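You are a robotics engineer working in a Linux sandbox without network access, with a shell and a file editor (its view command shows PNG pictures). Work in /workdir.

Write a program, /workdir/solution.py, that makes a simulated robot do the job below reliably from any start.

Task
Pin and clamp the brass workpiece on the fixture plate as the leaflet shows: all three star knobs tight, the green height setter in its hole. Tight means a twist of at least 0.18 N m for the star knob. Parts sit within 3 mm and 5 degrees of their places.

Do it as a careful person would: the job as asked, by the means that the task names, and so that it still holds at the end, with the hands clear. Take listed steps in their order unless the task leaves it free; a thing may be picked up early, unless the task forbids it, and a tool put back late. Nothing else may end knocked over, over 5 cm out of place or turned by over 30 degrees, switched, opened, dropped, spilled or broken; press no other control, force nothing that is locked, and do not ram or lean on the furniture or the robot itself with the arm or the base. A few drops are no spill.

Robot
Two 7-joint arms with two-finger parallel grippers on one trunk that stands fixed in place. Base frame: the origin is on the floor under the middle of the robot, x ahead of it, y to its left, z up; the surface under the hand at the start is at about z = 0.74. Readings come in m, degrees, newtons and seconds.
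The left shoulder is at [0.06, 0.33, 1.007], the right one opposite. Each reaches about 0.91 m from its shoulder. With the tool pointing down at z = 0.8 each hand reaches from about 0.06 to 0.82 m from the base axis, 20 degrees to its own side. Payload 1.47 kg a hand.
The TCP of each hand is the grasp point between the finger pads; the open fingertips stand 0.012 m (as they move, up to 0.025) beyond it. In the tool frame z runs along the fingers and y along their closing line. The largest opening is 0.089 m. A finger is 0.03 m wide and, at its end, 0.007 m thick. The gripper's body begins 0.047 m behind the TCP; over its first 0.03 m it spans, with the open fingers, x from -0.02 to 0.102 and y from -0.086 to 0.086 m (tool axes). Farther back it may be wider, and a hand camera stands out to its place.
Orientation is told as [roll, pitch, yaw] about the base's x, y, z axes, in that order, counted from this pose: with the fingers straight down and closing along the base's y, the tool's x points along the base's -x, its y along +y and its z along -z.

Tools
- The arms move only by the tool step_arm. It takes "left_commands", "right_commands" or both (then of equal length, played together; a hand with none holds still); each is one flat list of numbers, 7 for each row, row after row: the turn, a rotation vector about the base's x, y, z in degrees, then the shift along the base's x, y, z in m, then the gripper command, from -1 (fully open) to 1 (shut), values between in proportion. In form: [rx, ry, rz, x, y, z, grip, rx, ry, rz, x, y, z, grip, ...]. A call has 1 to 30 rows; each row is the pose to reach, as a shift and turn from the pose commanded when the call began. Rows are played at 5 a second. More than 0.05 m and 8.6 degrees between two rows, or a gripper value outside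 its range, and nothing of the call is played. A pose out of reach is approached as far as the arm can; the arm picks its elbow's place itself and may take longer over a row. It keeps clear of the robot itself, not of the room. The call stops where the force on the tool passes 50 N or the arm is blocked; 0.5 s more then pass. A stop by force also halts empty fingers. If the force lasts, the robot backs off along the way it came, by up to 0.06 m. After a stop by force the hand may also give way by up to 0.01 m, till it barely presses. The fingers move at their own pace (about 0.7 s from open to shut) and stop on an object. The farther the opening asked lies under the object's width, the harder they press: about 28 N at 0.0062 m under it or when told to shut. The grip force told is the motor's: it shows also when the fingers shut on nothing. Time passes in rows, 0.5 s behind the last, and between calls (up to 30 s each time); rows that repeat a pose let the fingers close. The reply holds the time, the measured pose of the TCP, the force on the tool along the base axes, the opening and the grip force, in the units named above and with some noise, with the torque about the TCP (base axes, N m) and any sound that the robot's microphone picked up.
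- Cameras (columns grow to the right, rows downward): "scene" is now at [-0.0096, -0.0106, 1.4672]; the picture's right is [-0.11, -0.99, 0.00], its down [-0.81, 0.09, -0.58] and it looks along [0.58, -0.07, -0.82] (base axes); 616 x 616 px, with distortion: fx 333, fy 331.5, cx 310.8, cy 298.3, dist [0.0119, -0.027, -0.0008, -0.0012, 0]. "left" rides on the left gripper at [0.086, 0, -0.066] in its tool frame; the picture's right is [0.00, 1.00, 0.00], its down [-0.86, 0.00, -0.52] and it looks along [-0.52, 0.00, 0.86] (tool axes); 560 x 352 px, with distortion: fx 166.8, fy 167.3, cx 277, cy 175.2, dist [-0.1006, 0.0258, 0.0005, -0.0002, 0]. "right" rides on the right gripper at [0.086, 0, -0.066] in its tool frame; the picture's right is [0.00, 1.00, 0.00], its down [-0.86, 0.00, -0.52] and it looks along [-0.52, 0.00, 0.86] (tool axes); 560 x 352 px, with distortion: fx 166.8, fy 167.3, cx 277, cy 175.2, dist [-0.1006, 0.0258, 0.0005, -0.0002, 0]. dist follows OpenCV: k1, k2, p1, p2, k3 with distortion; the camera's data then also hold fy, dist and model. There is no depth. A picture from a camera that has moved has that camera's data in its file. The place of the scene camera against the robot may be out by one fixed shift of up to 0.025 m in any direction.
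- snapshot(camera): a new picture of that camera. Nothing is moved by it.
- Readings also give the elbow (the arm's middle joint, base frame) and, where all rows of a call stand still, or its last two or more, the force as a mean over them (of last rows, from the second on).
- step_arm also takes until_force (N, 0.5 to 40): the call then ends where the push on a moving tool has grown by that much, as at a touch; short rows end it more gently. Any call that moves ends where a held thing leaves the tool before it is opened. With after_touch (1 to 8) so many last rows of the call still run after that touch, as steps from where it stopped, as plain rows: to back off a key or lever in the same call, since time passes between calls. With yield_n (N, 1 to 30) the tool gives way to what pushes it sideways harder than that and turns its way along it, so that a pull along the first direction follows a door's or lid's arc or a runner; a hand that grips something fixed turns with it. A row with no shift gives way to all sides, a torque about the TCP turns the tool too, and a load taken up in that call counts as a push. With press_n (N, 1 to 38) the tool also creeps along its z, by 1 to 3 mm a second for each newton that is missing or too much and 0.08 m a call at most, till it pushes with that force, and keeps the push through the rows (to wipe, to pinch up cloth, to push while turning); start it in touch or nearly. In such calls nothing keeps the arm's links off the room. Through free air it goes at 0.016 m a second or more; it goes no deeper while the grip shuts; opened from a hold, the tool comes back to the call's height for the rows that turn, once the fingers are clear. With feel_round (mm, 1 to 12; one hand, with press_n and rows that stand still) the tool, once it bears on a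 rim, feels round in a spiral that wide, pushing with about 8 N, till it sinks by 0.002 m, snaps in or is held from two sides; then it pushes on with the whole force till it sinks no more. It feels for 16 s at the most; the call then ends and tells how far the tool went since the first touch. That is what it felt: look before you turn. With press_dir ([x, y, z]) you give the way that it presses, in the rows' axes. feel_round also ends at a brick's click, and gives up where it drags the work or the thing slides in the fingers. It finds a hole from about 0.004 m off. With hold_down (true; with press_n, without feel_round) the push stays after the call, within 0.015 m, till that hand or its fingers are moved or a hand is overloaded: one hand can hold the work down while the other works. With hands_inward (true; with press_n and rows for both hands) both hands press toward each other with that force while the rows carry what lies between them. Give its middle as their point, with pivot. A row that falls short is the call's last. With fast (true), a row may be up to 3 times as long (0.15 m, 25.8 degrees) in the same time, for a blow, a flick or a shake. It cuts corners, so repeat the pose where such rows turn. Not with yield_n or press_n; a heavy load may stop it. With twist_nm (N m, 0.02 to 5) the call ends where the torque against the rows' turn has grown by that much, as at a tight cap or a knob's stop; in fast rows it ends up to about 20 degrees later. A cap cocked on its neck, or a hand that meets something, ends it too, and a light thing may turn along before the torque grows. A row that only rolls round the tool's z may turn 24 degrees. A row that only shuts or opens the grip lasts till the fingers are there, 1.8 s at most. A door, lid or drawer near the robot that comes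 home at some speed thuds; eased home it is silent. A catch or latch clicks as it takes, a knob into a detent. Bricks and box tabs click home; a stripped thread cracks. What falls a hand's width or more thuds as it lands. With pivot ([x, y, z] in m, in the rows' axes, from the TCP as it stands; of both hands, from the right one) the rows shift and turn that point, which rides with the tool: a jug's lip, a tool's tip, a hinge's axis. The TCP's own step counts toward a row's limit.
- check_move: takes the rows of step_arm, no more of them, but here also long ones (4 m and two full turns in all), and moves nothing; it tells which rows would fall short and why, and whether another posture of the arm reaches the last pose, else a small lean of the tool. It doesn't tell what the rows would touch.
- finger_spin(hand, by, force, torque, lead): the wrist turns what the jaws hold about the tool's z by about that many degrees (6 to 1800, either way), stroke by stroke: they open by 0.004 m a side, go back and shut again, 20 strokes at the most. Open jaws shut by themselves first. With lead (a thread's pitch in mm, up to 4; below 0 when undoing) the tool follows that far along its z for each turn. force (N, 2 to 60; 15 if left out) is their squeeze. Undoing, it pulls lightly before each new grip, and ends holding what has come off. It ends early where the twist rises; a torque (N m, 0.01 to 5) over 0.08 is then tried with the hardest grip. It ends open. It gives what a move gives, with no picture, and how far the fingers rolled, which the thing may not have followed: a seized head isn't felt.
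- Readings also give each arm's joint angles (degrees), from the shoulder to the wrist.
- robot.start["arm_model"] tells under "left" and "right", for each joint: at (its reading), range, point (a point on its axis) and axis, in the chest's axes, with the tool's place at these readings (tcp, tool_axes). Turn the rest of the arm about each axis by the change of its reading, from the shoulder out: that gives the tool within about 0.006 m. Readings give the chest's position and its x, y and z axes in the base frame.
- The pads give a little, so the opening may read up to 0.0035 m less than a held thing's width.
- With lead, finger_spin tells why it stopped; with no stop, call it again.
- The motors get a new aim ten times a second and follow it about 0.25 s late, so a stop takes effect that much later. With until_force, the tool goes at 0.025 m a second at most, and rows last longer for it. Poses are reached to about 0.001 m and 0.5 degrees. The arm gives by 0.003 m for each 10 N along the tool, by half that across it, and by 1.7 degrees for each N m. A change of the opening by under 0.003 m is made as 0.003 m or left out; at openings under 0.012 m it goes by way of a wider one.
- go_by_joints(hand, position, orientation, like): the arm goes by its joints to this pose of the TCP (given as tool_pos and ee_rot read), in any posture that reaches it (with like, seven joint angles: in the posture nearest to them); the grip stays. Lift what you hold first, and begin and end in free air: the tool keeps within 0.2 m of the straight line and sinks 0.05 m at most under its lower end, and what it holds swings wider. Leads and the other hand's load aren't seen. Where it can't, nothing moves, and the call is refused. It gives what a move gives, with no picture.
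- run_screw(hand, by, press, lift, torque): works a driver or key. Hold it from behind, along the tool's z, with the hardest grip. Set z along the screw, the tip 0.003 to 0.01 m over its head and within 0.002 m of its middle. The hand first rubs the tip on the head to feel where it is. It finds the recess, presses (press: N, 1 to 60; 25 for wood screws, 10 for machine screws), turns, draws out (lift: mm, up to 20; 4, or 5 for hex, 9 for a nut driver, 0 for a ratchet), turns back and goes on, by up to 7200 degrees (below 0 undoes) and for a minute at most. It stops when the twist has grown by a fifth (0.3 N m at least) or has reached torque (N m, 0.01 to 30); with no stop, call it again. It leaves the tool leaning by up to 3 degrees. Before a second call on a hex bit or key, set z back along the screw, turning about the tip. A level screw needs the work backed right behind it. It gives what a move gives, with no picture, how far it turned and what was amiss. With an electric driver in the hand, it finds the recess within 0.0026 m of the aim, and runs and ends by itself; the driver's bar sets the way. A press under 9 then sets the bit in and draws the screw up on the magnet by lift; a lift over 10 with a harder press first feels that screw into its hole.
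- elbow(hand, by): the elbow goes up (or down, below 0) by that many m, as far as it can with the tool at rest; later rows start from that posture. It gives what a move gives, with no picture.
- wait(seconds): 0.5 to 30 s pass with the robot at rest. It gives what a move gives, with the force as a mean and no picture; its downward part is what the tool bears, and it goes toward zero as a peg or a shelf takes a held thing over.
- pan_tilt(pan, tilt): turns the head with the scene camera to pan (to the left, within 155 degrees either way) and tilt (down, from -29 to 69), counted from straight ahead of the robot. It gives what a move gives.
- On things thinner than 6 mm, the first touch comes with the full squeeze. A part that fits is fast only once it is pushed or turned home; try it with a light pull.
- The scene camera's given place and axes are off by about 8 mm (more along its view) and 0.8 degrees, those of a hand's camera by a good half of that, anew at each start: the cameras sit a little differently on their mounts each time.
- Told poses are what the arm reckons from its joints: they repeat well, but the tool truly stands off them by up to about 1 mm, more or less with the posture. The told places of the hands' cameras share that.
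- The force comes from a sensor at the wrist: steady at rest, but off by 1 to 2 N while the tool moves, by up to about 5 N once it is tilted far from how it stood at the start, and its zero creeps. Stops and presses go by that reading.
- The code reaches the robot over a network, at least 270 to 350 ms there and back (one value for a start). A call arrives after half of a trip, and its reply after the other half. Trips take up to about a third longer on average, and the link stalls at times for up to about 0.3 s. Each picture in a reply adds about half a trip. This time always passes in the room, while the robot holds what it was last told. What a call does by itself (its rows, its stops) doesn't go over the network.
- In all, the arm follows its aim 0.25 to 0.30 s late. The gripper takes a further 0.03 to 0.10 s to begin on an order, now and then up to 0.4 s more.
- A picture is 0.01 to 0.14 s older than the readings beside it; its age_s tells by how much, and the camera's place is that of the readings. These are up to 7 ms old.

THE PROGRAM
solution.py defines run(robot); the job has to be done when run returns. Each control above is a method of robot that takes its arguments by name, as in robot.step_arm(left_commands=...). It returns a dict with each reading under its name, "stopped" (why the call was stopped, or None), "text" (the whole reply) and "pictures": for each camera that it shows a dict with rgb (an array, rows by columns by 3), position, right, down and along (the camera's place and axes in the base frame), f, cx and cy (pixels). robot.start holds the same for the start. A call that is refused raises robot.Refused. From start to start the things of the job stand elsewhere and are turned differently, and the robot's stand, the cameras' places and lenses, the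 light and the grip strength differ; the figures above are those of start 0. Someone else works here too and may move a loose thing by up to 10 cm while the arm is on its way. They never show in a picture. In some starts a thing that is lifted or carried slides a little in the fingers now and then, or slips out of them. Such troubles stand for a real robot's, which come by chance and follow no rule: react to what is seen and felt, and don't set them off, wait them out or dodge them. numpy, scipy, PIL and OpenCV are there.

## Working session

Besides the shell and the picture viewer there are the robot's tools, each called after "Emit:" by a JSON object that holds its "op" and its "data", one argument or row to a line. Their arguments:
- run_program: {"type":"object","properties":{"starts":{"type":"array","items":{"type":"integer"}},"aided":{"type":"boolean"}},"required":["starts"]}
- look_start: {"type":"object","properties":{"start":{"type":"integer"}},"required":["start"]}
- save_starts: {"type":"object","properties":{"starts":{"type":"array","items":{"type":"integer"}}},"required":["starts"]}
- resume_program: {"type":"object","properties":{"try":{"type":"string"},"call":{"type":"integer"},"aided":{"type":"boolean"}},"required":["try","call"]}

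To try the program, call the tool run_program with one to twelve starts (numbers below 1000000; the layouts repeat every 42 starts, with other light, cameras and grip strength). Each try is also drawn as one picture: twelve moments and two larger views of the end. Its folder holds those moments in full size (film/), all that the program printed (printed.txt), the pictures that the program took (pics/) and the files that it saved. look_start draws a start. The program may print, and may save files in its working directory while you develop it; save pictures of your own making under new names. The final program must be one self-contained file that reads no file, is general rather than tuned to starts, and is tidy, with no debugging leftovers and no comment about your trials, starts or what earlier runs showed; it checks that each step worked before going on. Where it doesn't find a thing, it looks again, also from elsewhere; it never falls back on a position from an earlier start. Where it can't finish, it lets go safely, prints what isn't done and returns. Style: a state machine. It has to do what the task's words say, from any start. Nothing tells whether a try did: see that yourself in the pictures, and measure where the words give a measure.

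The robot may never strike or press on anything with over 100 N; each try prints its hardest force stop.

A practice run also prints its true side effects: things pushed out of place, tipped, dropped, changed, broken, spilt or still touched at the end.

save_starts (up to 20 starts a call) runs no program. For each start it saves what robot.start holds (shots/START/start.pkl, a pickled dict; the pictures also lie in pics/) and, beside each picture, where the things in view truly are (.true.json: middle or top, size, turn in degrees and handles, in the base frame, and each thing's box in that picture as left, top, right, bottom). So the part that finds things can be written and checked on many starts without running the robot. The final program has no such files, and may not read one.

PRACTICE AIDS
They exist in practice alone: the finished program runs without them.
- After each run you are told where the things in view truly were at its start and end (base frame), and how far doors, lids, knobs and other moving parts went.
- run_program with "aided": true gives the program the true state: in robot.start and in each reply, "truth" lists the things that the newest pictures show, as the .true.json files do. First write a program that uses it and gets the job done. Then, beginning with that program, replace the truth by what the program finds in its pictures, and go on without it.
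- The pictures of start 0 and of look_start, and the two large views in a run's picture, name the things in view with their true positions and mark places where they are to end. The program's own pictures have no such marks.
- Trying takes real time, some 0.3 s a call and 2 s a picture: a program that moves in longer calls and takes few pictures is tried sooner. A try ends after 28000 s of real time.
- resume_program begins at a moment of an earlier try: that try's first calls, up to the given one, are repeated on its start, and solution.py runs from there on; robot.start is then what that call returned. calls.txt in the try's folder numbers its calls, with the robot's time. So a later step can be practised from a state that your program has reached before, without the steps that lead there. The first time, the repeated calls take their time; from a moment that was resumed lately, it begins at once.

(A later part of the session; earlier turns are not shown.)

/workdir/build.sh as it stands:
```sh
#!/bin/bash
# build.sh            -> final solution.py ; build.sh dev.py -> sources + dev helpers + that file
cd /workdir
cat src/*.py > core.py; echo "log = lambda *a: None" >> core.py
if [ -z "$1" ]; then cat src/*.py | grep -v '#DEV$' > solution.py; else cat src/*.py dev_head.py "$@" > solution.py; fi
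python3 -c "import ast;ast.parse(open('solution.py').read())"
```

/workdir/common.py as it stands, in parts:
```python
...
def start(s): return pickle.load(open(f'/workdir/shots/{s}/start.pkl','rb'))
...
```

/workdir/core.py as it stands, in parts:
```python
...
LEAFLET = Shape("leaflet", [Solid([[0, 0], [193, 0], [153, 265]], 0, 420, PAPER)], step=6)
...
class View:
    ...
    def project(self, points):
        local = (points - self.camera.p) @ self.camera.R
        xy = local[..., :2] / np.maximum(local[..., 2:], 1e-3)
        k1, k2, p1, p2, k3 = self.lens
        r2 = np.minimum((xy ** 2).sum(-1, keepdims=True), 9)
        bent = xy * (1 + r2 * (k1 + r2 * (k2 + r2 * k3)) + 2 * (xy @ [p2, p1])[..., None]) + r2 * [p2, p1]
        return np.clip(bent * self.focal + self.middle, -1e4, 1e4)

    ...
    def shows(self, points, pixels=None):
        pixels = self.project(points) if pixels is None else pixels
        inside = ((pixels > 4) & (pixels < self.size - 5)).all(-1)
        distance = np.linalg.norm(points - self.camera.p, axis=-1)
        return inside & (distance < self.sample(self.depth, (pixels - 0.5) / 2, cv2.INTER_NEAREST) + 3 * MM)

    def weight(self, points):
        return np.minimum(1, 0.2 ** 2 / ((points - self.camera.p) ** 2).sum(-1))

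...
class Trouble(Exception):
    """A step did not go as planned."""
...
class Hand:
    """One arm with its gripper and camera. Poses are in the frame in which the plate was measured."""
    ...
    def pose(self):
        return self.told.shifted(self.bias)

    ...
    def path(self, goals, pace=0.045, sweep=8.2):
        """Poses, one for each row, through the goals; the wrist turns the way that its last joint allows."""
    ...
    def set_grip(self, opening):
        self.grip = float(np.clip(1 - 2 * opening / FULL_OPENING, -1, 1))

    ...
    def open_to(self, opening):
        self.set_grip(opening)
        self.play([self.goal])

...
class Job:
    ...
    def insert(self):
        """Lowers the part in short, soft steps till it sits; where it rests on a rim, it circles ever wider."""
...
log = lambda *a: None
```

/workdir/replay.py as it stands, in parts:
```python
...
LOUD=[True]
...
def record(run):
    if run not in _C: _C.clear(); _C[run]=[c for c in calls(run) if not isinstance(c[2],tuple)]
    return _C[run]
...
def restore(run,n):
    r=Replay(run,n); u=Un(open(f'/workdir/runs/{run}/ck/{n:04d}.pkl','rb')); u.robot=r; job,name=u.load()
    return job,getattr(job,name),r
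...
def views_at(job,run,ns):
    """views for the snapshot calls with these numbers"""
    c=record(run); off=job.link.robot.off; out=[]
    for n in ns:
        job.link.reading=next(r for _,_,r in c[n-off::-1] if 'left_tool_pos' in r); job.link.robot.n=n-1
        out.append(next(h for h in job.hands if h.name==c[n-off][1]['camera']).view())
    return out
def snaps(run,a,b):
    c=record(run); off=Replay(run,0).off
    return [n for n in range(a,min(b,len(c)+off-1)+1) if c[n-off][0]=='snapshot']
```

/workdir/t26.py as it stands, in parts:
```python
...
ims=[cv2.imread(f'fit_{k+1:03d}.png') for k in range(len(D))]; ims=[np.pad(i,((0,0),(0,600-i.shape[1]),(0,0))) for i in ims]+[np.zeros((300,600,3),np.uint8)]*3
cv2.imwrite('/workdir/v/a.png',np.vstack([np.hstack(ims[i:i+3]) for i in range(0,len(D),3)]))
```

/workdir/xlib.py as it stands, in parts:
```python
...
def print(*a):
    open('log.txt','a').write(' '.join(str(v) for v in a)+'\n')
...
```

View /workdir/runs/018_start190/film.png

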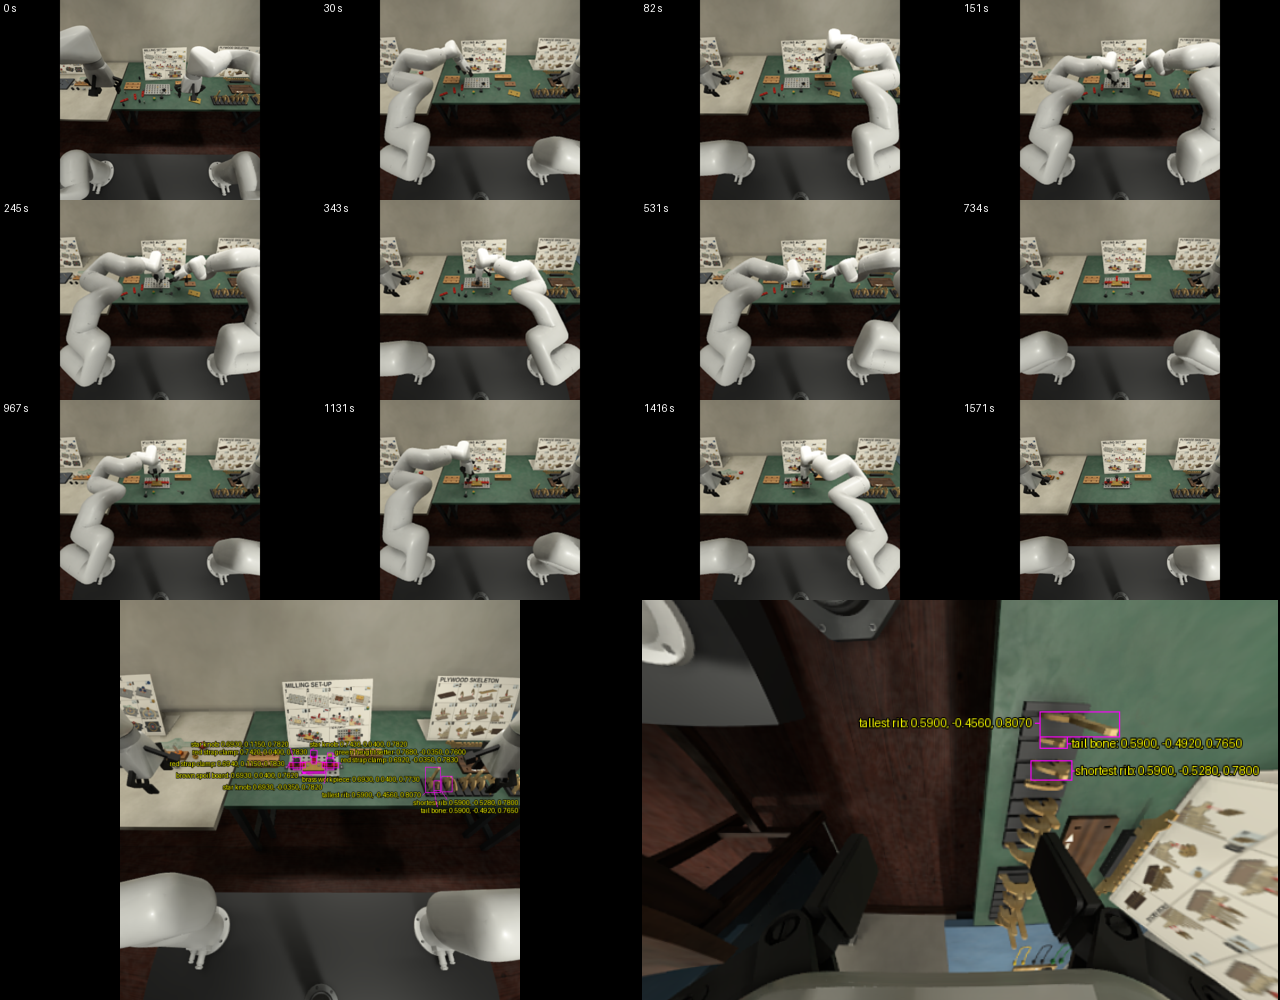

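```bash
cd /workdir; cat > /tmp/d.py <<'EOF'
import sys,glob; sys.path.insert(0,'/workdir')
from replay import *
LOUD[0]=False
tiles={}
for d in sorted(glob.glob('/workdir/runs/01[5678]_start*'))[::-1]:
    run=os.path.basename(d); lay=int(run[9:])%42
    if lay in tiles: continue
    try:
        n=int(sorted(os.listdir(d+'/ck'))[0][:4]); job,state,robot=restore(run,n)
        L=next(t for t in job.planner.things if t.shape is LEAFLET)
        V=views_at(job,run,[k for k in snaps(run,5,min(n+150,len(record(run))-1)) if record(run)[k][1]['camera']!='scene'])
    except Exception as e: print(run,repr(e)); continue
    up=np.array([153,265,0])/306
    s,t=np.meshgrid(np.linspace(0.21,0.41,250),np.linspace(0.105,0.005,125))
    pts=L.pose(s[...,None]*Z+t[...,None]*up).reshape(-1,3)
    best=max(V,key=lambda v:v.shows(pts[::97]).mean()**4*v.weight(pts.mean(0)))
    px=best.project(pts).reshape(125,250,2).astype(np.float32)
    im=cv2.remap(best.rgb,px[...,0],px[...,1],cv2.INTER_CUBIC); cv2.putText(im,str(lay),(2,12),0,.45,(255,0,0)); tiles[lay]=im
T=[tiles[k] for k in sorted(tiles)]; T+=[T[0]*0]*(-len(T)%6)
cv2.imwrite('/workdir/v/a.png',np.vstack([np.hstack(T[i:i+6]) for i in range(0,len(T),6)])[...,::-1])
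EOF
python3 /tmp/d.py
```

```text
(no output)
```

View /workdir/v/a.png

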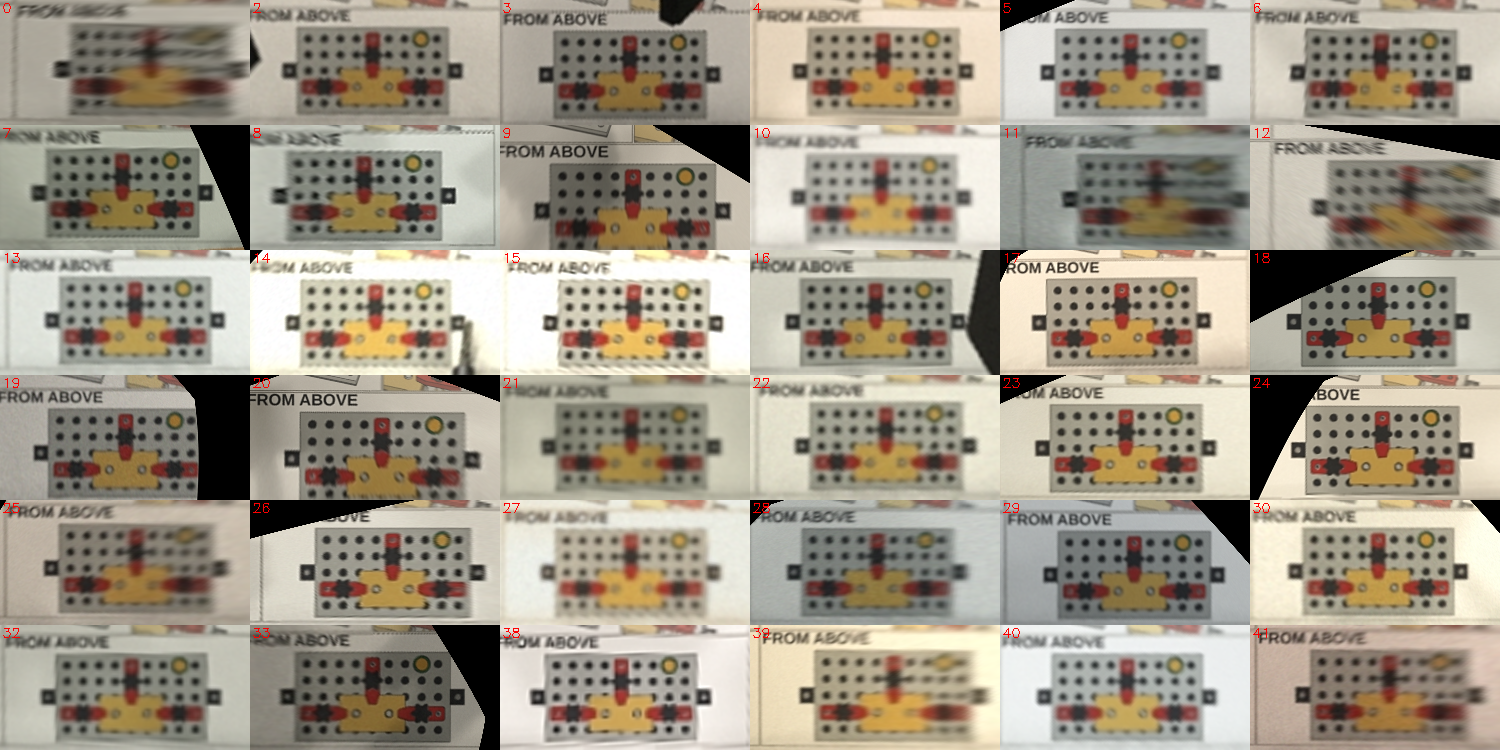

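```bash
cd /workdir; cat > dev/drop.py <<'EOF'
STOP=lambda job,name: job.mishaps>=18
_rng=[None]; _state=['']; _dropped=collections.Counter()
_play=Hand.play; _checkpoint=checkpoint
def checkpoint(job,state):
    _state[0]=state.__name__; _state[1:]=[job]; _checkpoint(job,state)
def play(self,poses,**options):
    if _rng[0] is None: _rng[0]=np.random.default_rng(int(abs(self.link.robot.start['right_tool_pos'][0])*1e4)+int(self.link.robot.start['pictures']['scene']['rgb'].sum())%1000)
    r=_rng[0]
    if self.part and _state[0] in('align','hand_over') and len(poses)>6 and not options and sum(_dropped.values())<6 and _dropped[self.part.shape]<2 and r.random()<0.36:
        k=int(len(poses)*r.uniform(0.45,1.0)); _dropped[self.part.shape]+=1
        _play(self,poses[:k-1]); self.set_grip(self.opening+0.008); _play(self,poses[k-1:k+1])
        log('DROP',self.part.shape.name,(self.pose@self.in_hand)(self.part.shape.centre).round(3),'plate',_state[1].planner.plate.p.round(3))
        self.open_to(0)
        raise Trouble('test drop '+self.part.shape.name)
    return _play(self,poses,**options)
Hand.play=play
EOF
./build.sh dev/drop.py
```

```text
(no output)
```

Emit:
{"op": "run_program", "data": {
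  "starts": [157,160,161,162,163,178,211,213,217,223]
}}

```text
start 157: the program ran to its end; ended at 670 s after 328 calls; force stops 0; side effects: none; picture: runs/019_start157/film.png
truly, at the start (base frame, m): dowel pin middle [0.711, 0.006, 0.758], turned -150.0 degrees; dowel pin middle [0.515, 0.008, 0.758], turned -33.0 degrees; brown spoil board middle [0.563, -0.51, 0.746], turned -34.0 degrees; brass workpiece middle [0.484, -0.07, 0.745], turned -33.0 degrees; black heel post middle [0.614, 0.238, 0.761], turned 42.0 degrees; red strap clamp middle [0.569, 0.218, 0.745], turned 85.0 degrees; black heel post middle [0.446, 0.141, 0.761], turned 118.0 degrees; red strap clamp middle [0.52, 0.113, 0.745], turned 95.0 degrees; black heel post middle [0.86, 0.234, 0.761], turned -151.0 degrees; red strap clamp middle [0.441, 0.068, 0.745], turned 45.0 degrees; green height setter middle [0.474, 0.205, 0.755], turned -29.0 degrees; star knob middle [0.514, -0.292, 0.754], turned 118.0 degrees; star knob middle [0.549, -0.402, 0.754], turned -54.0 degrees; star knob middle [0.806, -0.437, 0.754], turned 127.0 degrees; knob holder middle [0.683, -0.36, 0.759], turned -90.0 degrees; pin holder middle [0.663, 0.135, 0.748], turned -90.0 degrees
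truly, at the end (base frame, m): dowel pin middle [0.593, -0.085, 0.762], turned 67.0 degrees; dowel pin middle [0.552, -0.057, 0.762], turned 112.0 degrees; brown spoil board middle [0.563, -0.51, 0.746], turned -34.0 degrees; brass workpiece middle [0.484, -0.07, 0.745], turned -33.0 degrees; black heel post middle [0.614, 0.238, 0.761], turned 42.0 degrees; red strap clamp middle [0.569, 0.218, 0.745], turned 85.0 degrees; black heel post middle [0.446, 0.141, 0.761], turned 118.0 degrees; red strap clamp middle [0.52, 0.113, 0.745], turned 95.0 degrees; black heel post middle [0.86, 0.234, 0.761], turned -151.0 degrees; red strap clamp middle [0.441, 0.068, 0.745], turned 45.0 degrees; green height setter middle [0.474, 0.205, 0.755], turned -29.0 degrees; star knob middle [0.514, -0.292, 0.754], turned 118.0 degrees; star knob middle [0.549, -0.402, 0.754], turned -54.0 degrees; star knob middle [0.806, -0.437, 0.754], turned 127.0 degrees; tallest rib middle [0.49, -0.606, 0.807], turned -90.0 degrees; tail bone middle [0.49, -0.642, 0.765], turned -90.0 degrees
align: test drop dowel pin
release: the dowel pin does not sit as it should
Not done: right pin, spoil board, workpiece, far post, left post, right post, far clamp, left clamp, right clamp, far knob, left knob, right knob, height setter
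t 669.4 cpu 125

start 160: the program did not end by itself; ended at 17213 s after 6242 calls; force stops 0; side effects: none; picture: runs/019_start160/film.png
truly, at the start (base frame, m): dowel pin middle [0.689, -0.009, 0.758], turned -87.0 degrees; dowel pin middle [0.692, 0.119, 0.758], turned 170.0 degrees; brown spoil board middle [0.5, -0.41, 0.746], turned -112.0 degrees; brass workpiece middle [0.445, -0.279, 0.745], turned -178.0 degrees; black heel post middle [0.432, 0.202, 0.761], turned 160.0 degrees; red strap clamp middle [0.464, 0.107, 0.745], turned 98.0 degrees; black heel post middle [0.448, -0.083, 0.761], turned 1.0 degrees; red strap clamp middle [0.393, 0.258, 0.745], turned -165.0 degrees; black heel post middle [0.45, -0.131, 0.761], turned 75.0 degrees; red strap clamp middle [0.511, 0.232, 0.745], turned -84.0 degrees; green height setter middle [0.679, -0.073, 0.755], turned 155.0 degrees; star knob middle [0.43, -0.021, 0.754], turned -20.0 degrees; star knob middle [0.682, -0.211, 0.754], turned 26.0 degrees; star knob middle [0.737, -0.346, 0.754], turned -78.0 degrees; pin holder middle [0.613, 0.185, 0.748], turned -90.0 degrees; knob holder middle [0.633, -0.31, 0.759], turned -90.0 degrees
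truly, at the end (base frame, m): dowel pin middle [0.541, -0.033, 0.768], turned -22.0 degrees; dowel pin middle [0.528, -0.043, 0.762], turned -129.0 degrees; brown spoil board middle [0.5, -0.41, 0.746], turned -112.0 degrees; brass workpiece middle [0.445, -0.279, 0.745], turned -178.0 degrees; black heel post middle [0.432, 0.202, 0.761], turned 160.0 degrees; red strap clamp middle [0.464, 0.107, 0.745], turned 98.0 degrees; black heel post middle [0.418, 0.044, 0.761], turned 1.0 degrees; red strap clamp middle [0.393, 0.258, 0.745], turned -165.0 degrees; black heel post middle [0.418, 0.0, 0.761], turned 71.0 degrees; red strap clamp middle [0.511, 0.232, 0.745], turned -84.0 degrees; green height setter middle [0.679, -0.073, 0.755], turned 155.0 degrees; star knob middle [0.432, -0.19, 0.754], turned -20.0 degrees; star knob middle [0.682, -0.211, 0.754], turned 26.0 degrees; star knob middle [0.737, -0.346, 0.754], turned -78.0 degrees; tallest rib middle [0.44, -0.556, 0.807], turned -90.0 degrees; tail bone middle [0.44, -0.592, 0.765], turned -90.0 degrees
align: test drop dowel pin
insert: the dowel pin sticks 10 mm short of its seat
align: test drop dowel pin

start 161: the program ran to its end; ended at 627 s after 311 calls; force stops 0; side effects: none; picture: runs/019_start161/film.png
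truly, at the start (base frame, m): dowel pin middle [0.428, 0.023, 0.758], turned 62.0 degrees; dowel pin middle [0.45, 0.187, 0.758], turned -45.0 degrees; brown spoil board middle [0.78, -0.376, 0.746], turned 48.0 degrees; brass workpiece middle [0.506, -0.309, 0.745], turned 163.0 degrees; black heel post middle [0.825, 0.278, 0.761], turned 45.0 degrees; red strap clamp middle [0.509, 0.14, 0.745], turned 16.0 degrees; black heel post middle [0.736, -0.036, 0.761], turned -85.0 degrees; red strap clamp middle [0.46, -0.093, 0.745], turned 146.0 degrees; black heel post middle [0.572, 0.193, 0.761], turned -60.0 degrees; red strap clamp middle [0.5, 0.221, 0.745], turned -66.0 degrees; green height setter middle [0.536, -0.1, 0.755], turned 82.0 degrees; star knob middle [0.607, -0.407, 0.754], turned 75.0 degrees; star knob middle [0.623, -0.328, 0.754], turned 148.0 degrees; star knob middle [0.527, -0.194, 0.754], turned -42.0 degrees; knob holder middle [0.683, -0.26, 0.759], turned -90.0 degrees; tallest rib middle [0.49, -0.506, 0.807], turned -90.0 degrees
truly, at the end (base frame, m): dowel pin middle [0.593, 0.015, 0.762], turned -60.0 degrees; dowel pin middle [0.557, 0.02, 0.774], turned 100.0 degrees; brown spoil board middle [0.78, -0.376, 0.746], turned 48.0 degrees; brass workpiece middle [0.506, -0.309, 0.745], turned 163.0 degrees; black heel post middle [0.825, 0.278, 0.761], turned 45.0 degrees; red strap clamp middle [0.509, 0.14, 0.745], turned 16.0 degrees; black heel post middle [0.736, -0.036, 0.761], turned -85.0 degrees; red strap clamp middle [0.46, -0.093, 0.745], turned 146.0 degrees; black heel post middle [0.572, 0.193, 0.761], turned -60.0 degrees; red strap clamp middle [0.5, 0.221, 0.745], turned -66.0 degrees; green height setter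 middle [0.536, -0.1, 0.755], turned 82.0 degrees; star knob middle [0.607, -0.407, 0.754], turned 75.0 degrees; star knob middle [0.623, -0.328, 0.754], turned 148.0 degrees; star knob middle [0.527, -0.194, 0.754], turned -42.0 degrees; tallest rib middle [0.49, -0.506, 0.807], turned -90.0 degrees; shortest rib middle [0.49, -0.578, 0.78], turned -90.0 degrees
align: test drop dowel pin
Not done: right pin, spoil board, workpiece, far post, left post, right post, far clamp, left clamp, right clamp, far knob, left knob, right knob, height setter
t 627.3 cpu 122

start 162: the program ran to its end; ended at 737 s after 373 calls; force stops 0; side effects: fx dowel1 on the floor; picture: runs/019_start162/film.png
truly, at the start (base frame, m): dowel pin middle [0.574, 0.326, 0.758], turned -167.0 degrees; dowel pin middle [0.483, 0.266, 0.758], turned 161.0 degrees; brown spoil board middle [0.713, -0.349, 0.746], turned 140.0 degrees; brass workpiece middle [0.509, -0.179, 0.745], turned -157.0 degrees; black heel post middle [0.538, 0.269, 0.761], turned -122.0 degrees; red strap clamp middle [0.44, 0.192, 0.745], turned -163.0 degrees; black heel post middle [0.527, 0.332, 0.761], turned -165.0 degrees; red strap clamp middle [0.559, 0.444, 0.745], turned 145.0 degrees; black heel post middle [0.463, 0.321, 0.761], turned -132.0 degrees; red strap clamp middle [0.486, 0.119, 0.745], turned 51.0 degrees; green height setter middle [0.452, 0.405, 0.755], turned 153.0 degrees; star knob middle [0.463, 0.036, 0.754], turned 61.0 degrees; star knob middle [0.795, -0.224, 0.754], turned -147.0 degrees; star knob middle [0.47, -0.057, 0.754], turned -179.0 degrees; tallest rib middle [0.49, -0.406, 0.807], turned -90.0 degrees; knob holder middle [0.683, -0.16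, 0.759], turned -90.0 degrees
truly, at the end (base frame, m): dowel pin middle [0.593, 0.115, 0.762], turned -158.0 degrees; brown spoil board middle [0.713, -0.349, 0.746], turned 140.0 degrees; brass workpiece middle [0.509, -0.179, 0.745], turned -157.0 degrees; black heel post middle [0.538, 0.269, 0.761], turned -122.0 degrees; red strap clamp middle [0.44, 0.192, 0.745], turned -163.0 degrees; black heel post middle [0.527, 0.332, 0.761], turned -165.0 degrees; red strap clamp middle [0.559, 0.444, 0.745], turned 145.0 degrees; black heel post middle [0.463, 0.321, 0.761], turned -132.0 degrees; red strap clamp middle [0.486, 0.119, 0.745], turned 51.0 degrees; green height setter middle [0.452, 0.405, 0.755], turned 153.0 degrees; star knob middle [0.463, 0.036, 0.754], turned 61.0 degrees; star knob middle [0.795, -0.224, 0.754], turned -147.0 degrees; star knob middle [0.475, -0.056, 0.754], turned -173.0 degrees; shortest rib middle [0.49, -0.478, 0.78], turned -90.0 degrees; short rib middle [0.49, -0.55, 0.789], turned -90.0 degrees; tallest rib middle [0.49, -0.406, 0.807], turned -90.0 degrees
align: test drop dowel pin
hand_over: test drop dowel pin
Not done: right pin, spoil board, workpiece, far post, left post, right post, far clamp, left clamp, right clamp, far knob, left knob, right knob, height setter
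t 737.3 cpu 141

start 163: the program ran to its end; ended at 1692 s after 716 calls; force stops 0; side effects: none; picture: runs/019_start163/film.png
truly, at the start (base frame, m): dowel pin middle [0.763, 0.244, 0.758], turned 91.0 degrees; dowel pin middle [0.507, 0.319, 0.758], turned 9.0 degrees; brown spoil board middle [0.447, -0.01, 0.746], turned -90.0 degrees; brass workpiece middle [0.553, -0.129, 0.745], turned -134.0 degrees; black heel post middle [0.44, 0.363, 0.761], turned 45.0 degrees; red strap clamp middle [0.477, 0.155, 0.745], turned 167.0 degrees; black heel post middle [0.73, 0.117, 0.761], turned 47.0 degrees; red strap clamp middle [0.545, 0.264, 0.745], turned -132.0 degrees; black heel post middle [0.774, 0.36, 0.761], turned -151.0 degrees; red strap clamp middle [0.437, 0.243, 0.745], turned 82.0 degrees; green height setter middle [0.747, 0.179, 0.755], turned 153.0 degrees; star knob middle [0.412, -0.128, 0.754], turned 130.0 degrees; star knob middle [0.515, 0.094, 0.754], turned 138.0 degrees; star knob middle [0.524, -0.25, 0.754], turned -116.0 degrees; knob holder middle [0.683, -0.16, 0.759], turned -90.0 degrees; pin holder middle [0.663, 0.335, 0.748], turned -90.0 degrees
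truly, at the end (base frame, m): dowel pin middle [0.593, 0.115, 0.762], turned 27.0 degrees; brown spoil board middle [0.593, 0.09, 0.762], turned 90.0 degrees; brass workpiece middle [0.593, 0.09, 0.773], turned -90.0 degrees; black heel post middle [0.593, -0.01, 0.766], turned 83.0 degrees; red strap clamp middle [0.592, 0.016, 0.783], turned 90.0 degrees; black heel post middle [0.668, 0.09, 0.766], turned 38.0 degrees; red strap clamp middle [0.642, 0.09, 0.783], turned -180.0 degrees; red strap clamp middle [0.594, 0.164, 0.783], turned -89.0 degrees; green height setter middle [0.668, 0.015, 0.76], turned -101.0 degrees; star knob middle [0.593, 0.165, 0.782], turned 102.0 degrees; star knob middle [0.593, 0.015, 0.782], turned 111.0 degrees; star knob middle [0.643, 0.09, 0.782], turned -161.0 degrees; shortest rib middle [0.49, -0.478, 0.78], turned -90.0 degrees; short rib middle [0.49, -0.55, 0.789], turned -90.0 degrees; tallest rib middle [0.49, -0.406, 0.807], turned -90.0 degrees; tall rib middle [0.49, -0.586, 0.798], turned -90.0 degrees
align: test drop heel post
align: test drop heel post
align: test drop strap clamp
hand_over: test drop star knob
The set-up is complete.
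t 1692.1 cpu 107

start 178: the program ran to its end; ended at 2775 s after 1201 calls; force stops 0; side effects: none; picture: runs/019_start178/film.png
truly, at the start (base frame, m): dowel pin middle [0.388, 0.077, 0.758], turned -9.0 degrees; dowel pin middle [0.636, 0.285, 0.758], turned -18.0 degrees; brown spoil board middle [0.504, -0.231, 0.746], turned -71.0 degrees; brass workpiece middle [0.467, -0.353, 0.745], turned -1.0 degrees; black heel post middle [0.633, 0.231, 0.749], turned 95.0 degrees; red strap clamp middle [0.425, 0.285, 0.745], turned -135.0 degrees; black heel post middle [0.725, 0.296, 0.761], turned 71.0 degrees; red strap clamp middle [0.415, 0.028, 0.745], turned 16.0 degrees; black heel post middle [0.458, 0.154, 0.761], turned -72.0 degrees; red strap clamp middle [0.679, 0.074, 0.745], turned -92.0 degrees; green height setter middle [0.444, 0.086, 0.755], turned -134.0 degrees; star knob middle [0.499, -0.079, 0.76], turned 129.0 degrees; star knob middle [0.745, -0.299, 0.754], turned -103.0 degrees; star knob middle [0.694, -0.068, 0.754], turned 72.0 degrees; pin holder middle [0.539, 0.258, 0.748], turned -86.0 degrees; knob holder middle [0.633, -0.26, 0.759], turned -90.0 degrees
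truly, at the end (base frame, m): dowel pin middle [0.543, -0.035, 0.762], turned -148.0 degrees; brown spoil board middle [0.543, -0.01, 0.762], turned 91.0 degrees; brass workpiece middle [0.543, -0.01, 0.773], turned -90.0 degrees; black heel post middle [0.543, -0.11, 0.766], turned 6.0 degrees; red strap clamp middle [0.543, -0.084, 0.783], turned 90.0 degrees; black heel post middle [0.543, 0.09, 0.766], turned 23.0 degrees; red strap clamp middle [0.593, -0.01, 0.783], turned -179.0 degrees; black heel post middle [0.618, -0.01, 0.766], turned -173.0 degrees; red strap clamp middle [0.543, 0.064, 0.783], turned -90.0 degrees; green height setter middle [0.618, -0.085, 0.76], turned -39.0 degrees; star knob middle [0.593, -0.01, 0.782], turned -74.0 degrees; star knob middle [0.543, -0.085, 0.782], turned -102.0 degrees; star knob middle [0.543, 0.065, 0.782], turned 101.0 degrees; tallest rib middle [0.44, -0.506, 0.807], turned -90.0 degrees; shortest rib middle [0.44, -0.578, 0.78], turned -90.0 degrees; tail bone middle [0.44, -0.542, 0.765], turned -90.0 degrees
release: the dowel pin does not sit as it should
align: test drop workpiece
align: test drop heel post
align: test drop heel post
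fetch: the star knob is not between the right fingers
hand_over: the heel post has slipped out
align: test drop strap clamp
align: test drop strap clamp
hand_over: test drop star knob
The set-up is complete.
t 2774.9 cpu 318

start 211: the program ran to its end; ended at 10020 s after 5093 calls; force stops 0; side effects: fx knob0 is still touched; picture: runs/019_start211/film.png
truly, at the start (base frame, m): dowel pin middle [0.533, 0.169, 0.758], turned -73.0 degrees; dowel pin middle [0.493, 0.157, 0.758], turned 85.0 degrees; brown spoil board middle [0.536, -0.365, 0.746], turned 63.0 degrees; brass workpiece middle [0.416, -0.261, 0.745], turned -9.0 degrees; black heel post middle [0.719, 0.306, 0.761], turned -106.0 degrees; red strap clamp middle [0.407, 0.199, 0.745], turned 158.0 degrees; black heel post middle [0.674, -0.051, 0.761], turned 123.0 degrees; red strap clamp middle [0.389, 0.123, 0.745], turned 157.0 degrees; black heel post middle [0.452, 0.319, 0.761], turned 20.0 degrees; red strap clamp middle [0.414, 0.035, 0.745], turned -130.0 degrees; green height setter middle [0.684, 0.056, 0.755], turned 42.0 degrees; star knob middle [0.456, -0.173, 0.754], turned 121.0 degrees; star knob middle [0.558, -0.214, 0.754], turned 140.0 degrees; star knob middle [0.437, -0.349, 0.754], turned -63.0 degrees; pin holder middle [0.613, 0.235, 0.748], turned -90.0 degrees; knob holder middle [0.633, -0.26, 0.759], turned -90.0 degrees
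truly, at the end (base frame, m): dowel pin middle [0.543, 0.015, 0.762], turned -166.0 degrees; dowel pin middle [0.543, -0.035, 0.762], turned 58.0 degrees; brown spoil board middle [0.544, -0.01, 0.762], turned 90.0 degrees; brass workpiece middle [0.465, -0.059, 0.745], turned 83.0 degrees; black heel post middle [0.719, 0.306, 0.761], turned -106.0 degrees; red strap clamp middle [0.407, 0.199, 0.745], turned 158.0 degrees; black heel post middle [0.674, -0.051, 0.761], turned 123.0 degrees; red strap clamp middle [0.389, 0.123, 0.745], turned 157.0 degrees; black heel post middle [0.452, 0.319, 0.761], turned 20.0 degrees; red strap clamp middle [0.488, 0.159, 0.745], turned -131.0 degrees; green height setter middle [0.684, 0.056, 0.755], turned 42.0 degrees; star knob middle [0.431, 0.045, 0.75], turned -142.0 degrees; star knob middle [0.558, -0.214, 0.754], turned 140.0 degrees; star knob middle [0.437, -0.349, 0.754], turned -63.0 degrees; tallest rib middle [0.44, -0.506, 0.807], turned -90.0 degrees; shortest rib middle [0.44, -0.578, 0.78], turned -90.0 degrees
align: test drop dowel pin
align: test drop workpiece
fetch: the star knob is not between the left fingers
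fetch: the left hand stopped: stopped in row 3 (left hand): the held thing left the tool; the commanded pose is now the measured one
fetch: the star knob is not between the left fingers
fetch: the star knob is not between the left fingers
fetch: the star knob is not between the left fingers
fetch: the star knob is not between the left fingers
fetch: the star knob is not between the left fingers
fetch: the star knob is not between the left fingers
fetch: the star knob is not between the left fingers
fetch: the star knob is not between the right fingers
fetch: the left hand stopped: stopped in row 3 (left hand): the held thing left the tool; the commanded pose is now the measured one
fetch: the star knob is not between the right fingers
fetch: the star knob is not between the left fingers
fetch: the star knob is not between the left fingers
fetch: the star knob is not between the left fingers
fetch: the star knob is not between the left fingers
ERR SystemError('stop')
t 10020.3 cpu 871

start 213: the program ran to its end; ended at 1266 s after 680 calls; force stops 0; side effects: none; picture: runs/019_start213/film.png
truly, at the start (base frame, m): dowel pin middle [0.747, 0.158, 0.758], turned -108.0 degrees; dowel pin middle [0.804, 0.196, 0.758], turned 52.0 degrees; brown spoil board middle [0.553, -0.314, 0.746], turned -22.0 degrees; brass workpiece middle [0.472, -0.101, 0.745], turned 35.0 degrees; black heel post middle [0.735, -0.006, 0.761], turned 154.0 degrees; red strap clamp middle [0.487, 0.151, 0.745], turned -111.0 degrees; black heel post middle [0.482, -0.01, 0.761], turned -113.0 degrees; red strap clamp middle [0.424, 0.039, 0.745], turned -72.0 degrees; black heel post middle [0.725, -0.101, 0.761], turned 136.0 degrees; red strap clamp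 middle [0.477, 0.238, 0.745], turned -35.0 degrees; green height setter middle [0.551, 0.101, 0.755], turned 142.0 degrees; star knob middle [0.758, -0.456, 0.754], turned -61.0 degrees; star knob middle [0.484, -0.432, 0.754], turned -177.0 degrees; star knob middle [0.623, -0.465, 0.754], turned -52.0 degrees; pin holder middle [0.663, 0.135, 0.748], turned -90.0 degrees; knob holder middle [0.683, -0.36, 0.759], turned -90.0 degrees
truly, at the end (base frame, m): brown spoil board middle [0.593, -0.11, 0.762], turned -90.0 degrees; brass workpiece middle [0.593, -0.11, 0.773], turned 90.0 degrees; black heel post middle [0.593, -0.21, 0.766], turned 136.0 degrees; red strap clamp middle [0.642, -0.11, 0.783], turned 180.0 degrees; black heel post middle [0.668, -0.11, 0.766], turned 140.0 degrees; red strap clamp middle [0.593, -0.036, 0.783], turned -90.0 degrees; black heel post middle [0.593, -0.01, 0.766], turned 120.0 degrees; red strap clamp middle [0.593, -0.185, 0.767], turned -167.0 degrees; green height setter middle [0.551, 0.101, 0.755], turned 142.0 degrees; star knob middle [0.758, -0.456, 0.754], turned -61.0 degrees; star knob middle [0.484, -0.432, 0.754], turned -177.0 degrees; star knob middle [0.623, -0.465, 0.754], turned -52.0 degrees; tallest rib middle [0.49, -0.606, 0.807], turned -90.0 degrees; tail bone middle [0.49, -0.642, 0.765], turned -90.0 degrees; shortest rib middle [0.49, -0.678, 0.78], turned -90.0 degrees; silver thumb nut middle [0.62, 0.54, 0.748], turned -90.0 degrees
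align: test drop spoil board
align: test drop heel post
fetch: the heel post is not where it was
hand_over: test drop heel post
align: test drop strap clamp
align: test drop strap clamp
Not done: right clamp, far knob, left knob, right knob, height setter
t 1265.8 cpu 128

start 217: the program did not end by itself; ended at 16439 s after 6750 calls; force stops 0; side effects: fx strap2 is still touched; picture: runs/019_start217/film.png
truly, at the start (base frame, m): dowel pin middle [0.734, 0.113, 0.758], turned 108.0 degrees; dowel pin middle [0.675, 0.133, 0.758], turned 40.0 degrees; brown spoil board middle [0.586, -0.227, 0.746], turned 100.0 degrees; brass workpiece middle [0.477, -0.129, 0.745], turned 137.0 degrees; black heel post middle [0.528, 0.313, 0.761], turned -8.0 degrees; red strap clamp middle [0.46, 0.082, 0.745], turned -180.0 degrees; black heel post middle [0.535, 0.042, 0.761], turned 45.0 degrees; red strap clamp middle [0.484, 0.197, 0.745], turned 162.0 degrees; black heel post middle [0.571, 0.231, 0.761], turned -36.0 degrees; red strap clamp middle [0.733, 0.051, 0.745], turned -42.0 degrees; green height setter middle [0.523, 0.256, 0.755], turned 54.0 degrees; star knob middle [0.501, -0.353, 0.754], turned 170.0 degrees; star knob middle [0.466, 0.016, 0.754], turned 66.0 degrees; star knob middle [0.458, -0.242, 0.754], turned -160.0 degrees; knob holder middle [0.683, -0.26, 0.759], turned -90.0 degrees; pin holder middle [0.663, 0.235, 0.748], turned -90.0 degrees
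truly, at the end (base frame, m): dowel pin middle [0.593, -0.035, 0.762], turned 93.0 degrees; dowel pin middle [0.593, 0.015, 0.762], turned -145.0 degrees; brown spoil board middle [0.593, -0.01, 0.762], turned 90.0 degrees; brass workpiece middle [0.593, -0.01, 0.773], turned 90.0 degrees; black heel post middle [0.635, -0.017, 0.765], turned -13.0 degrees; red strap clamp middle [0.46, 0.082, 0.745], turned -180.0 degrees; black heel post middle [0.668, -0.01, 0.766], turned 14.0 degrees; red strap clamp middle [0.484, 0.197, 0.745], turned 162.0 degrees; black heel post middle [0.593, 0.09, 0.766], turned -62.0 degrees; red strap clamp middle [0.483, -0.114, 0.765], turned -41.0 degrees; green height setter middle [0.523, 0.256, 0.755], turned 54.0 degrees; star knob middle [0.501, -0.353, 0.754], turned 170.0 degrees; star knob middle [0.434, 0.033, 0.75], turned 60.0 degrees; star knob middle [0.458, -0.242, 0.754], turned -160.0 degrees; knob holder middle [0.683, -0.26, 0.759], turned -90.0 degrees; silver thumb nut middle [0.62, 0.64, 0.748], turned -90.0 degrees
align: test drop workpiece
align: test drop heel post
align: test drop heel post

start 223: the program ran to its end; ended at 602 s after 308 calls; force stops 0; side effects: none; picture: runs/019_start223/film.png
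truly, at the start (base frame, m): dowel pin middle [0.456, 0.332, 0.758], turned 102.0 degrees; dowel pin middle [0.634, 0.171, 0.758], turned -154.0 degrees; brown spoil board middle [0.518, -0.234, 0.746], turned 122.0 degrees; brass workpiece middle [0.426, -0.067, 0.745], turned -5.0 degrees; black heel post middle [0.777, 0.322, 0.761], turned 168.0 degrees; red strap clamp middle [0.411, 0.007, 0.745], turned -169.0 degrees; black heel post middle [0.711, 0.092, 0.761], turned 132.0 degrees; red strap clamp middle [0.432, 0.268, 0.745], turned -4.0 degrees; black heel post middle [0.5, 0.19, 0.761], turned 63.0 degrees; red strap clamp middle [0.436, 0.19, 0.745], turned -71.0 degrees; green height setter middle [0.715, 0.373, 0.755], turned 142.0 degrees; star knob middle [0.673, 0.013, 0.754], turned -141.0 degrees; star knob middle [0.64, -0.348, 0.754], turned -129.0 degrees; star knob middle [0.407, -0.18, 0.754], turned 131.0 degrees; knob holder middle [0.633, -0.21, 0.759], turned -90.0 degrees; pin holder middle [0.613, 0.285, 0.748], turned -90.0 degrees
truly, at the end (base frame, m): dowel pin middle [0.515, 0.126, 0.774], turned 170.0 degrees; dowel pin middle [0.543, 0.065, 0.762], turned -141.0 degrees; brown spoil board middle [0.518, -0.234, 0.746], turned 122.0 degrees; brass workpiece middle [0.426, -0.067, 0.745], turned -5.0 degrees; black heel post middle [0.777, 0.322, 0.761], turned 168.0 degrees; red strap clamp middle [0.411, 0.007, 0.745], turned -169.0 degrees; black heel post middle [0.711, 0.092, 0.761], turned 132.0 degrees; red strap clamp middle [0.432, 0.268, 0.745], turned -4.0 degrees; black heel post middle [0.5, 0.19, 0.761], turned 63.0 degrees; red strap clamp middle [0.436, 0.19, 0.745], turned -71.0 degrees; green height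 setter middle [0.715, 0.373, 0.755], turned 142.0 degrees; star knob middle [0.673, 0.013, 0.754], turned -141.0 degrees; star knob middle [0.64, -0.348, 0.754], turned -129.0 degrees; star knob middle [0.407, -0.18, 0.754], turned 131.0 degrees; tallest rib middle [0.44, -0.456, 0.807], turned -90.0 degrees; shortest rib middle [0.44, -0.528, 0.78], turned -90.0 degrees
align: test drop dowel pin
Not done: right pin, spoil board, workpiece, far post, left post, right post, far clamp, left clamp, right clamp, far knob, left knob, right knob, height setter
t 601.5 cpu 124
```

```bash
cd /workdir; for r in 160 217 211; do echo == $r; grep -E '^(PLAN|TROUBLE|DROP)' runs/019_start$r/log.txt | cut -c1-110 | sed -n '1,400p' | awk 'NR<=16 || (NR>60 && NR<=64)'; done; du -sh runs; df -h /workdir | tail -1
```

```text
== 160
PLAN left pin left pin 0.8 left [0.6911 0.1187 0.7585] 
DROP dowel pin [ 0.542 -0.034  0.786] plate [ 0.568 -0.06   0.741]
TROUBLE test drop dowel pin 
PLAN left pin left pin 1.3 right [ 0.6891 -0.0091  0.7585] 
TROUBLE the dowel pin sticks 10 mm short of its seat 
DROP dowel pin [ 0.542 -0.035  0.787] plate [ 0.568 -0.06   0.741]
TROUBLE test drop dowel pin 
PLAN left pin None 0.4 left [ 0.4478 -0.0824  0.7615] 
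PLAN left pin None 1.1 right [ 0.4291 -0.021   0.7541] 
PLAN left pin None 0.6 left [ 0.4491 -0.1311  0.7615] 
PLAN left pin None 0.3 right [ 0.4175 -0.0001  0.7615] 
PLAN left pin None 0.3 left [ 0.4175 -0.0451  0.7615] 
PLAN left pin None 0.3 left [ 0.4175 -0.0001  0.7615] 
PLAN left pin None 0.3 left [ 0.4175 -0.0451  0.7615] 
PLAN left pin None 0.2 left [ 0.4175 -0.0001  0.7615] 
PLAN left pin None 0.3 left [ 0.4175 -0.0451  0.7615] 
PLAN left pin None 0.4 left [ 0.4175 -0.0001  0.7615] 
PLAN left pin None 0.3 left [ 0.4175 -0.0451  0.7615] 
PLAN left pin None 0.2 left [ 0.4175 -0.0001  0.7615] 
PLAN left pin None 0.2 left [ 0.4175 -0.0451  0.7615] 
== 217
PLAN left pin left pin 0.8 left [0.6755 0.1322 0.7577] 
PLAN right pin right pin 1.3 left [0.735  0.1121 0.7577] 
PLAN spoil board spoil board 0.6 right [ 0.587  -0.2277  0.7457] 
PLAN workpiece workpiece 0.8 left [ 0.4784 -0.1298  0.7447] 
DROP workpiece [ 0.594 -0.011  0.826] plate [ 0.619 -0.011  0.74 ]
TROUBLE test drop workpiece 
PLAN workpiece workpiece 1.5 right [ 0.5109 -0.029   0.7525] 
PLAN far post far post 1.2 left [0.572  0.2311 0.7607] 
DROP heel post [ 0.668 -0.011  0.789] plate [ 0.619 -0.011  0.74 ]
TROUBLE test drop heel post 
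PLAN far post far post 1.2 left [0.529  0.313  0.7607] 
DROP heel post [ 0.656 -0.003  0.861] plate [ 0.619 -0.011  0.74 ]
TROUBLE test drop heel post 
PLAN far post far post 1.6 right [0.5355 0.0418 0.7607] 
PLAN left post None 4.2 right [0.7221 0.0176 0.7485] 
PLAN left post left post 3.2 right [ 0.4688 -0.0356  0.7486] handover
PLAN right post None 0.4 right [ 0.4838 -0.1156  0.7447] 
PLAN right post None 0.3 right [ 0.4938 -0.0406  0.7447] 
PLAN right post None 0.6 right [ 0.4838 -0.1156  0.7447] 
PLAN right post None 0.4 right [ 0.4938 -0.0406  0.7447] 
== 211
PLAN left pin left pin 0.5 left [0.531  0.1703 0.7576] 
PLAN right pin right pin 0.7 right [0.4913 0.1583 0.7576] 
DROP dowel pin [ 0.542 -0.034  0.785] plate [ 0.567 -0.009  0.74 ]
TROUBLE test drop dowel pin 
PLAN spoil board spoil board 1.9 right [ 0.5352 -0.3646  0.7456] 
PLAN workpiece workpiece 1.0 left [ 0.4145 -0.2602  0.7446] 
DROP workpiece [ 0.532 -0.028  0.827] plate [ 0.567 -0.009  0.74 ]
TROUBLE test drop workpiece 
PLAN workpiece None 1.0 left [0.4129 0.0352 0.7446] 
PLAN workpiece None 1.2 left [ 0.4547 -0.1728  0.7541] 
PLAN workpiece None 1.0 right [0.4316 0.0456 0.7545] 
PLAN workpiece None 1.4 left [ 0.4266 -0.1594  0.7545] 
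PLAN workpiece None 1.0 right [0.4316 0.0456 0.7545] 
PLAN workpiece None 1.1 left [ 0.4266 -0.1594  0.7545] 
PLAN workpiece None 1.1 left [0.4316 0.0456 0.7545] 
PLAN workpiece None 1.0 left [ 0.4266 -0.1594  0.7545] 
PLAN workpiece None 1.2 right [0.4316 0.0456 0.7548] 
PLAN workpiece None 1.1 left [ 0.4266 -0.1544  0.7548] 
PLAN workpiece None 0.9 left [0.4316 0.0456 0.7548] 
PLAN workpiece None 1.5 left [ 0.4266 -0.1544  0.7548] 
23G	runs
/dev/vda        252G   25G   57G  31% /
```

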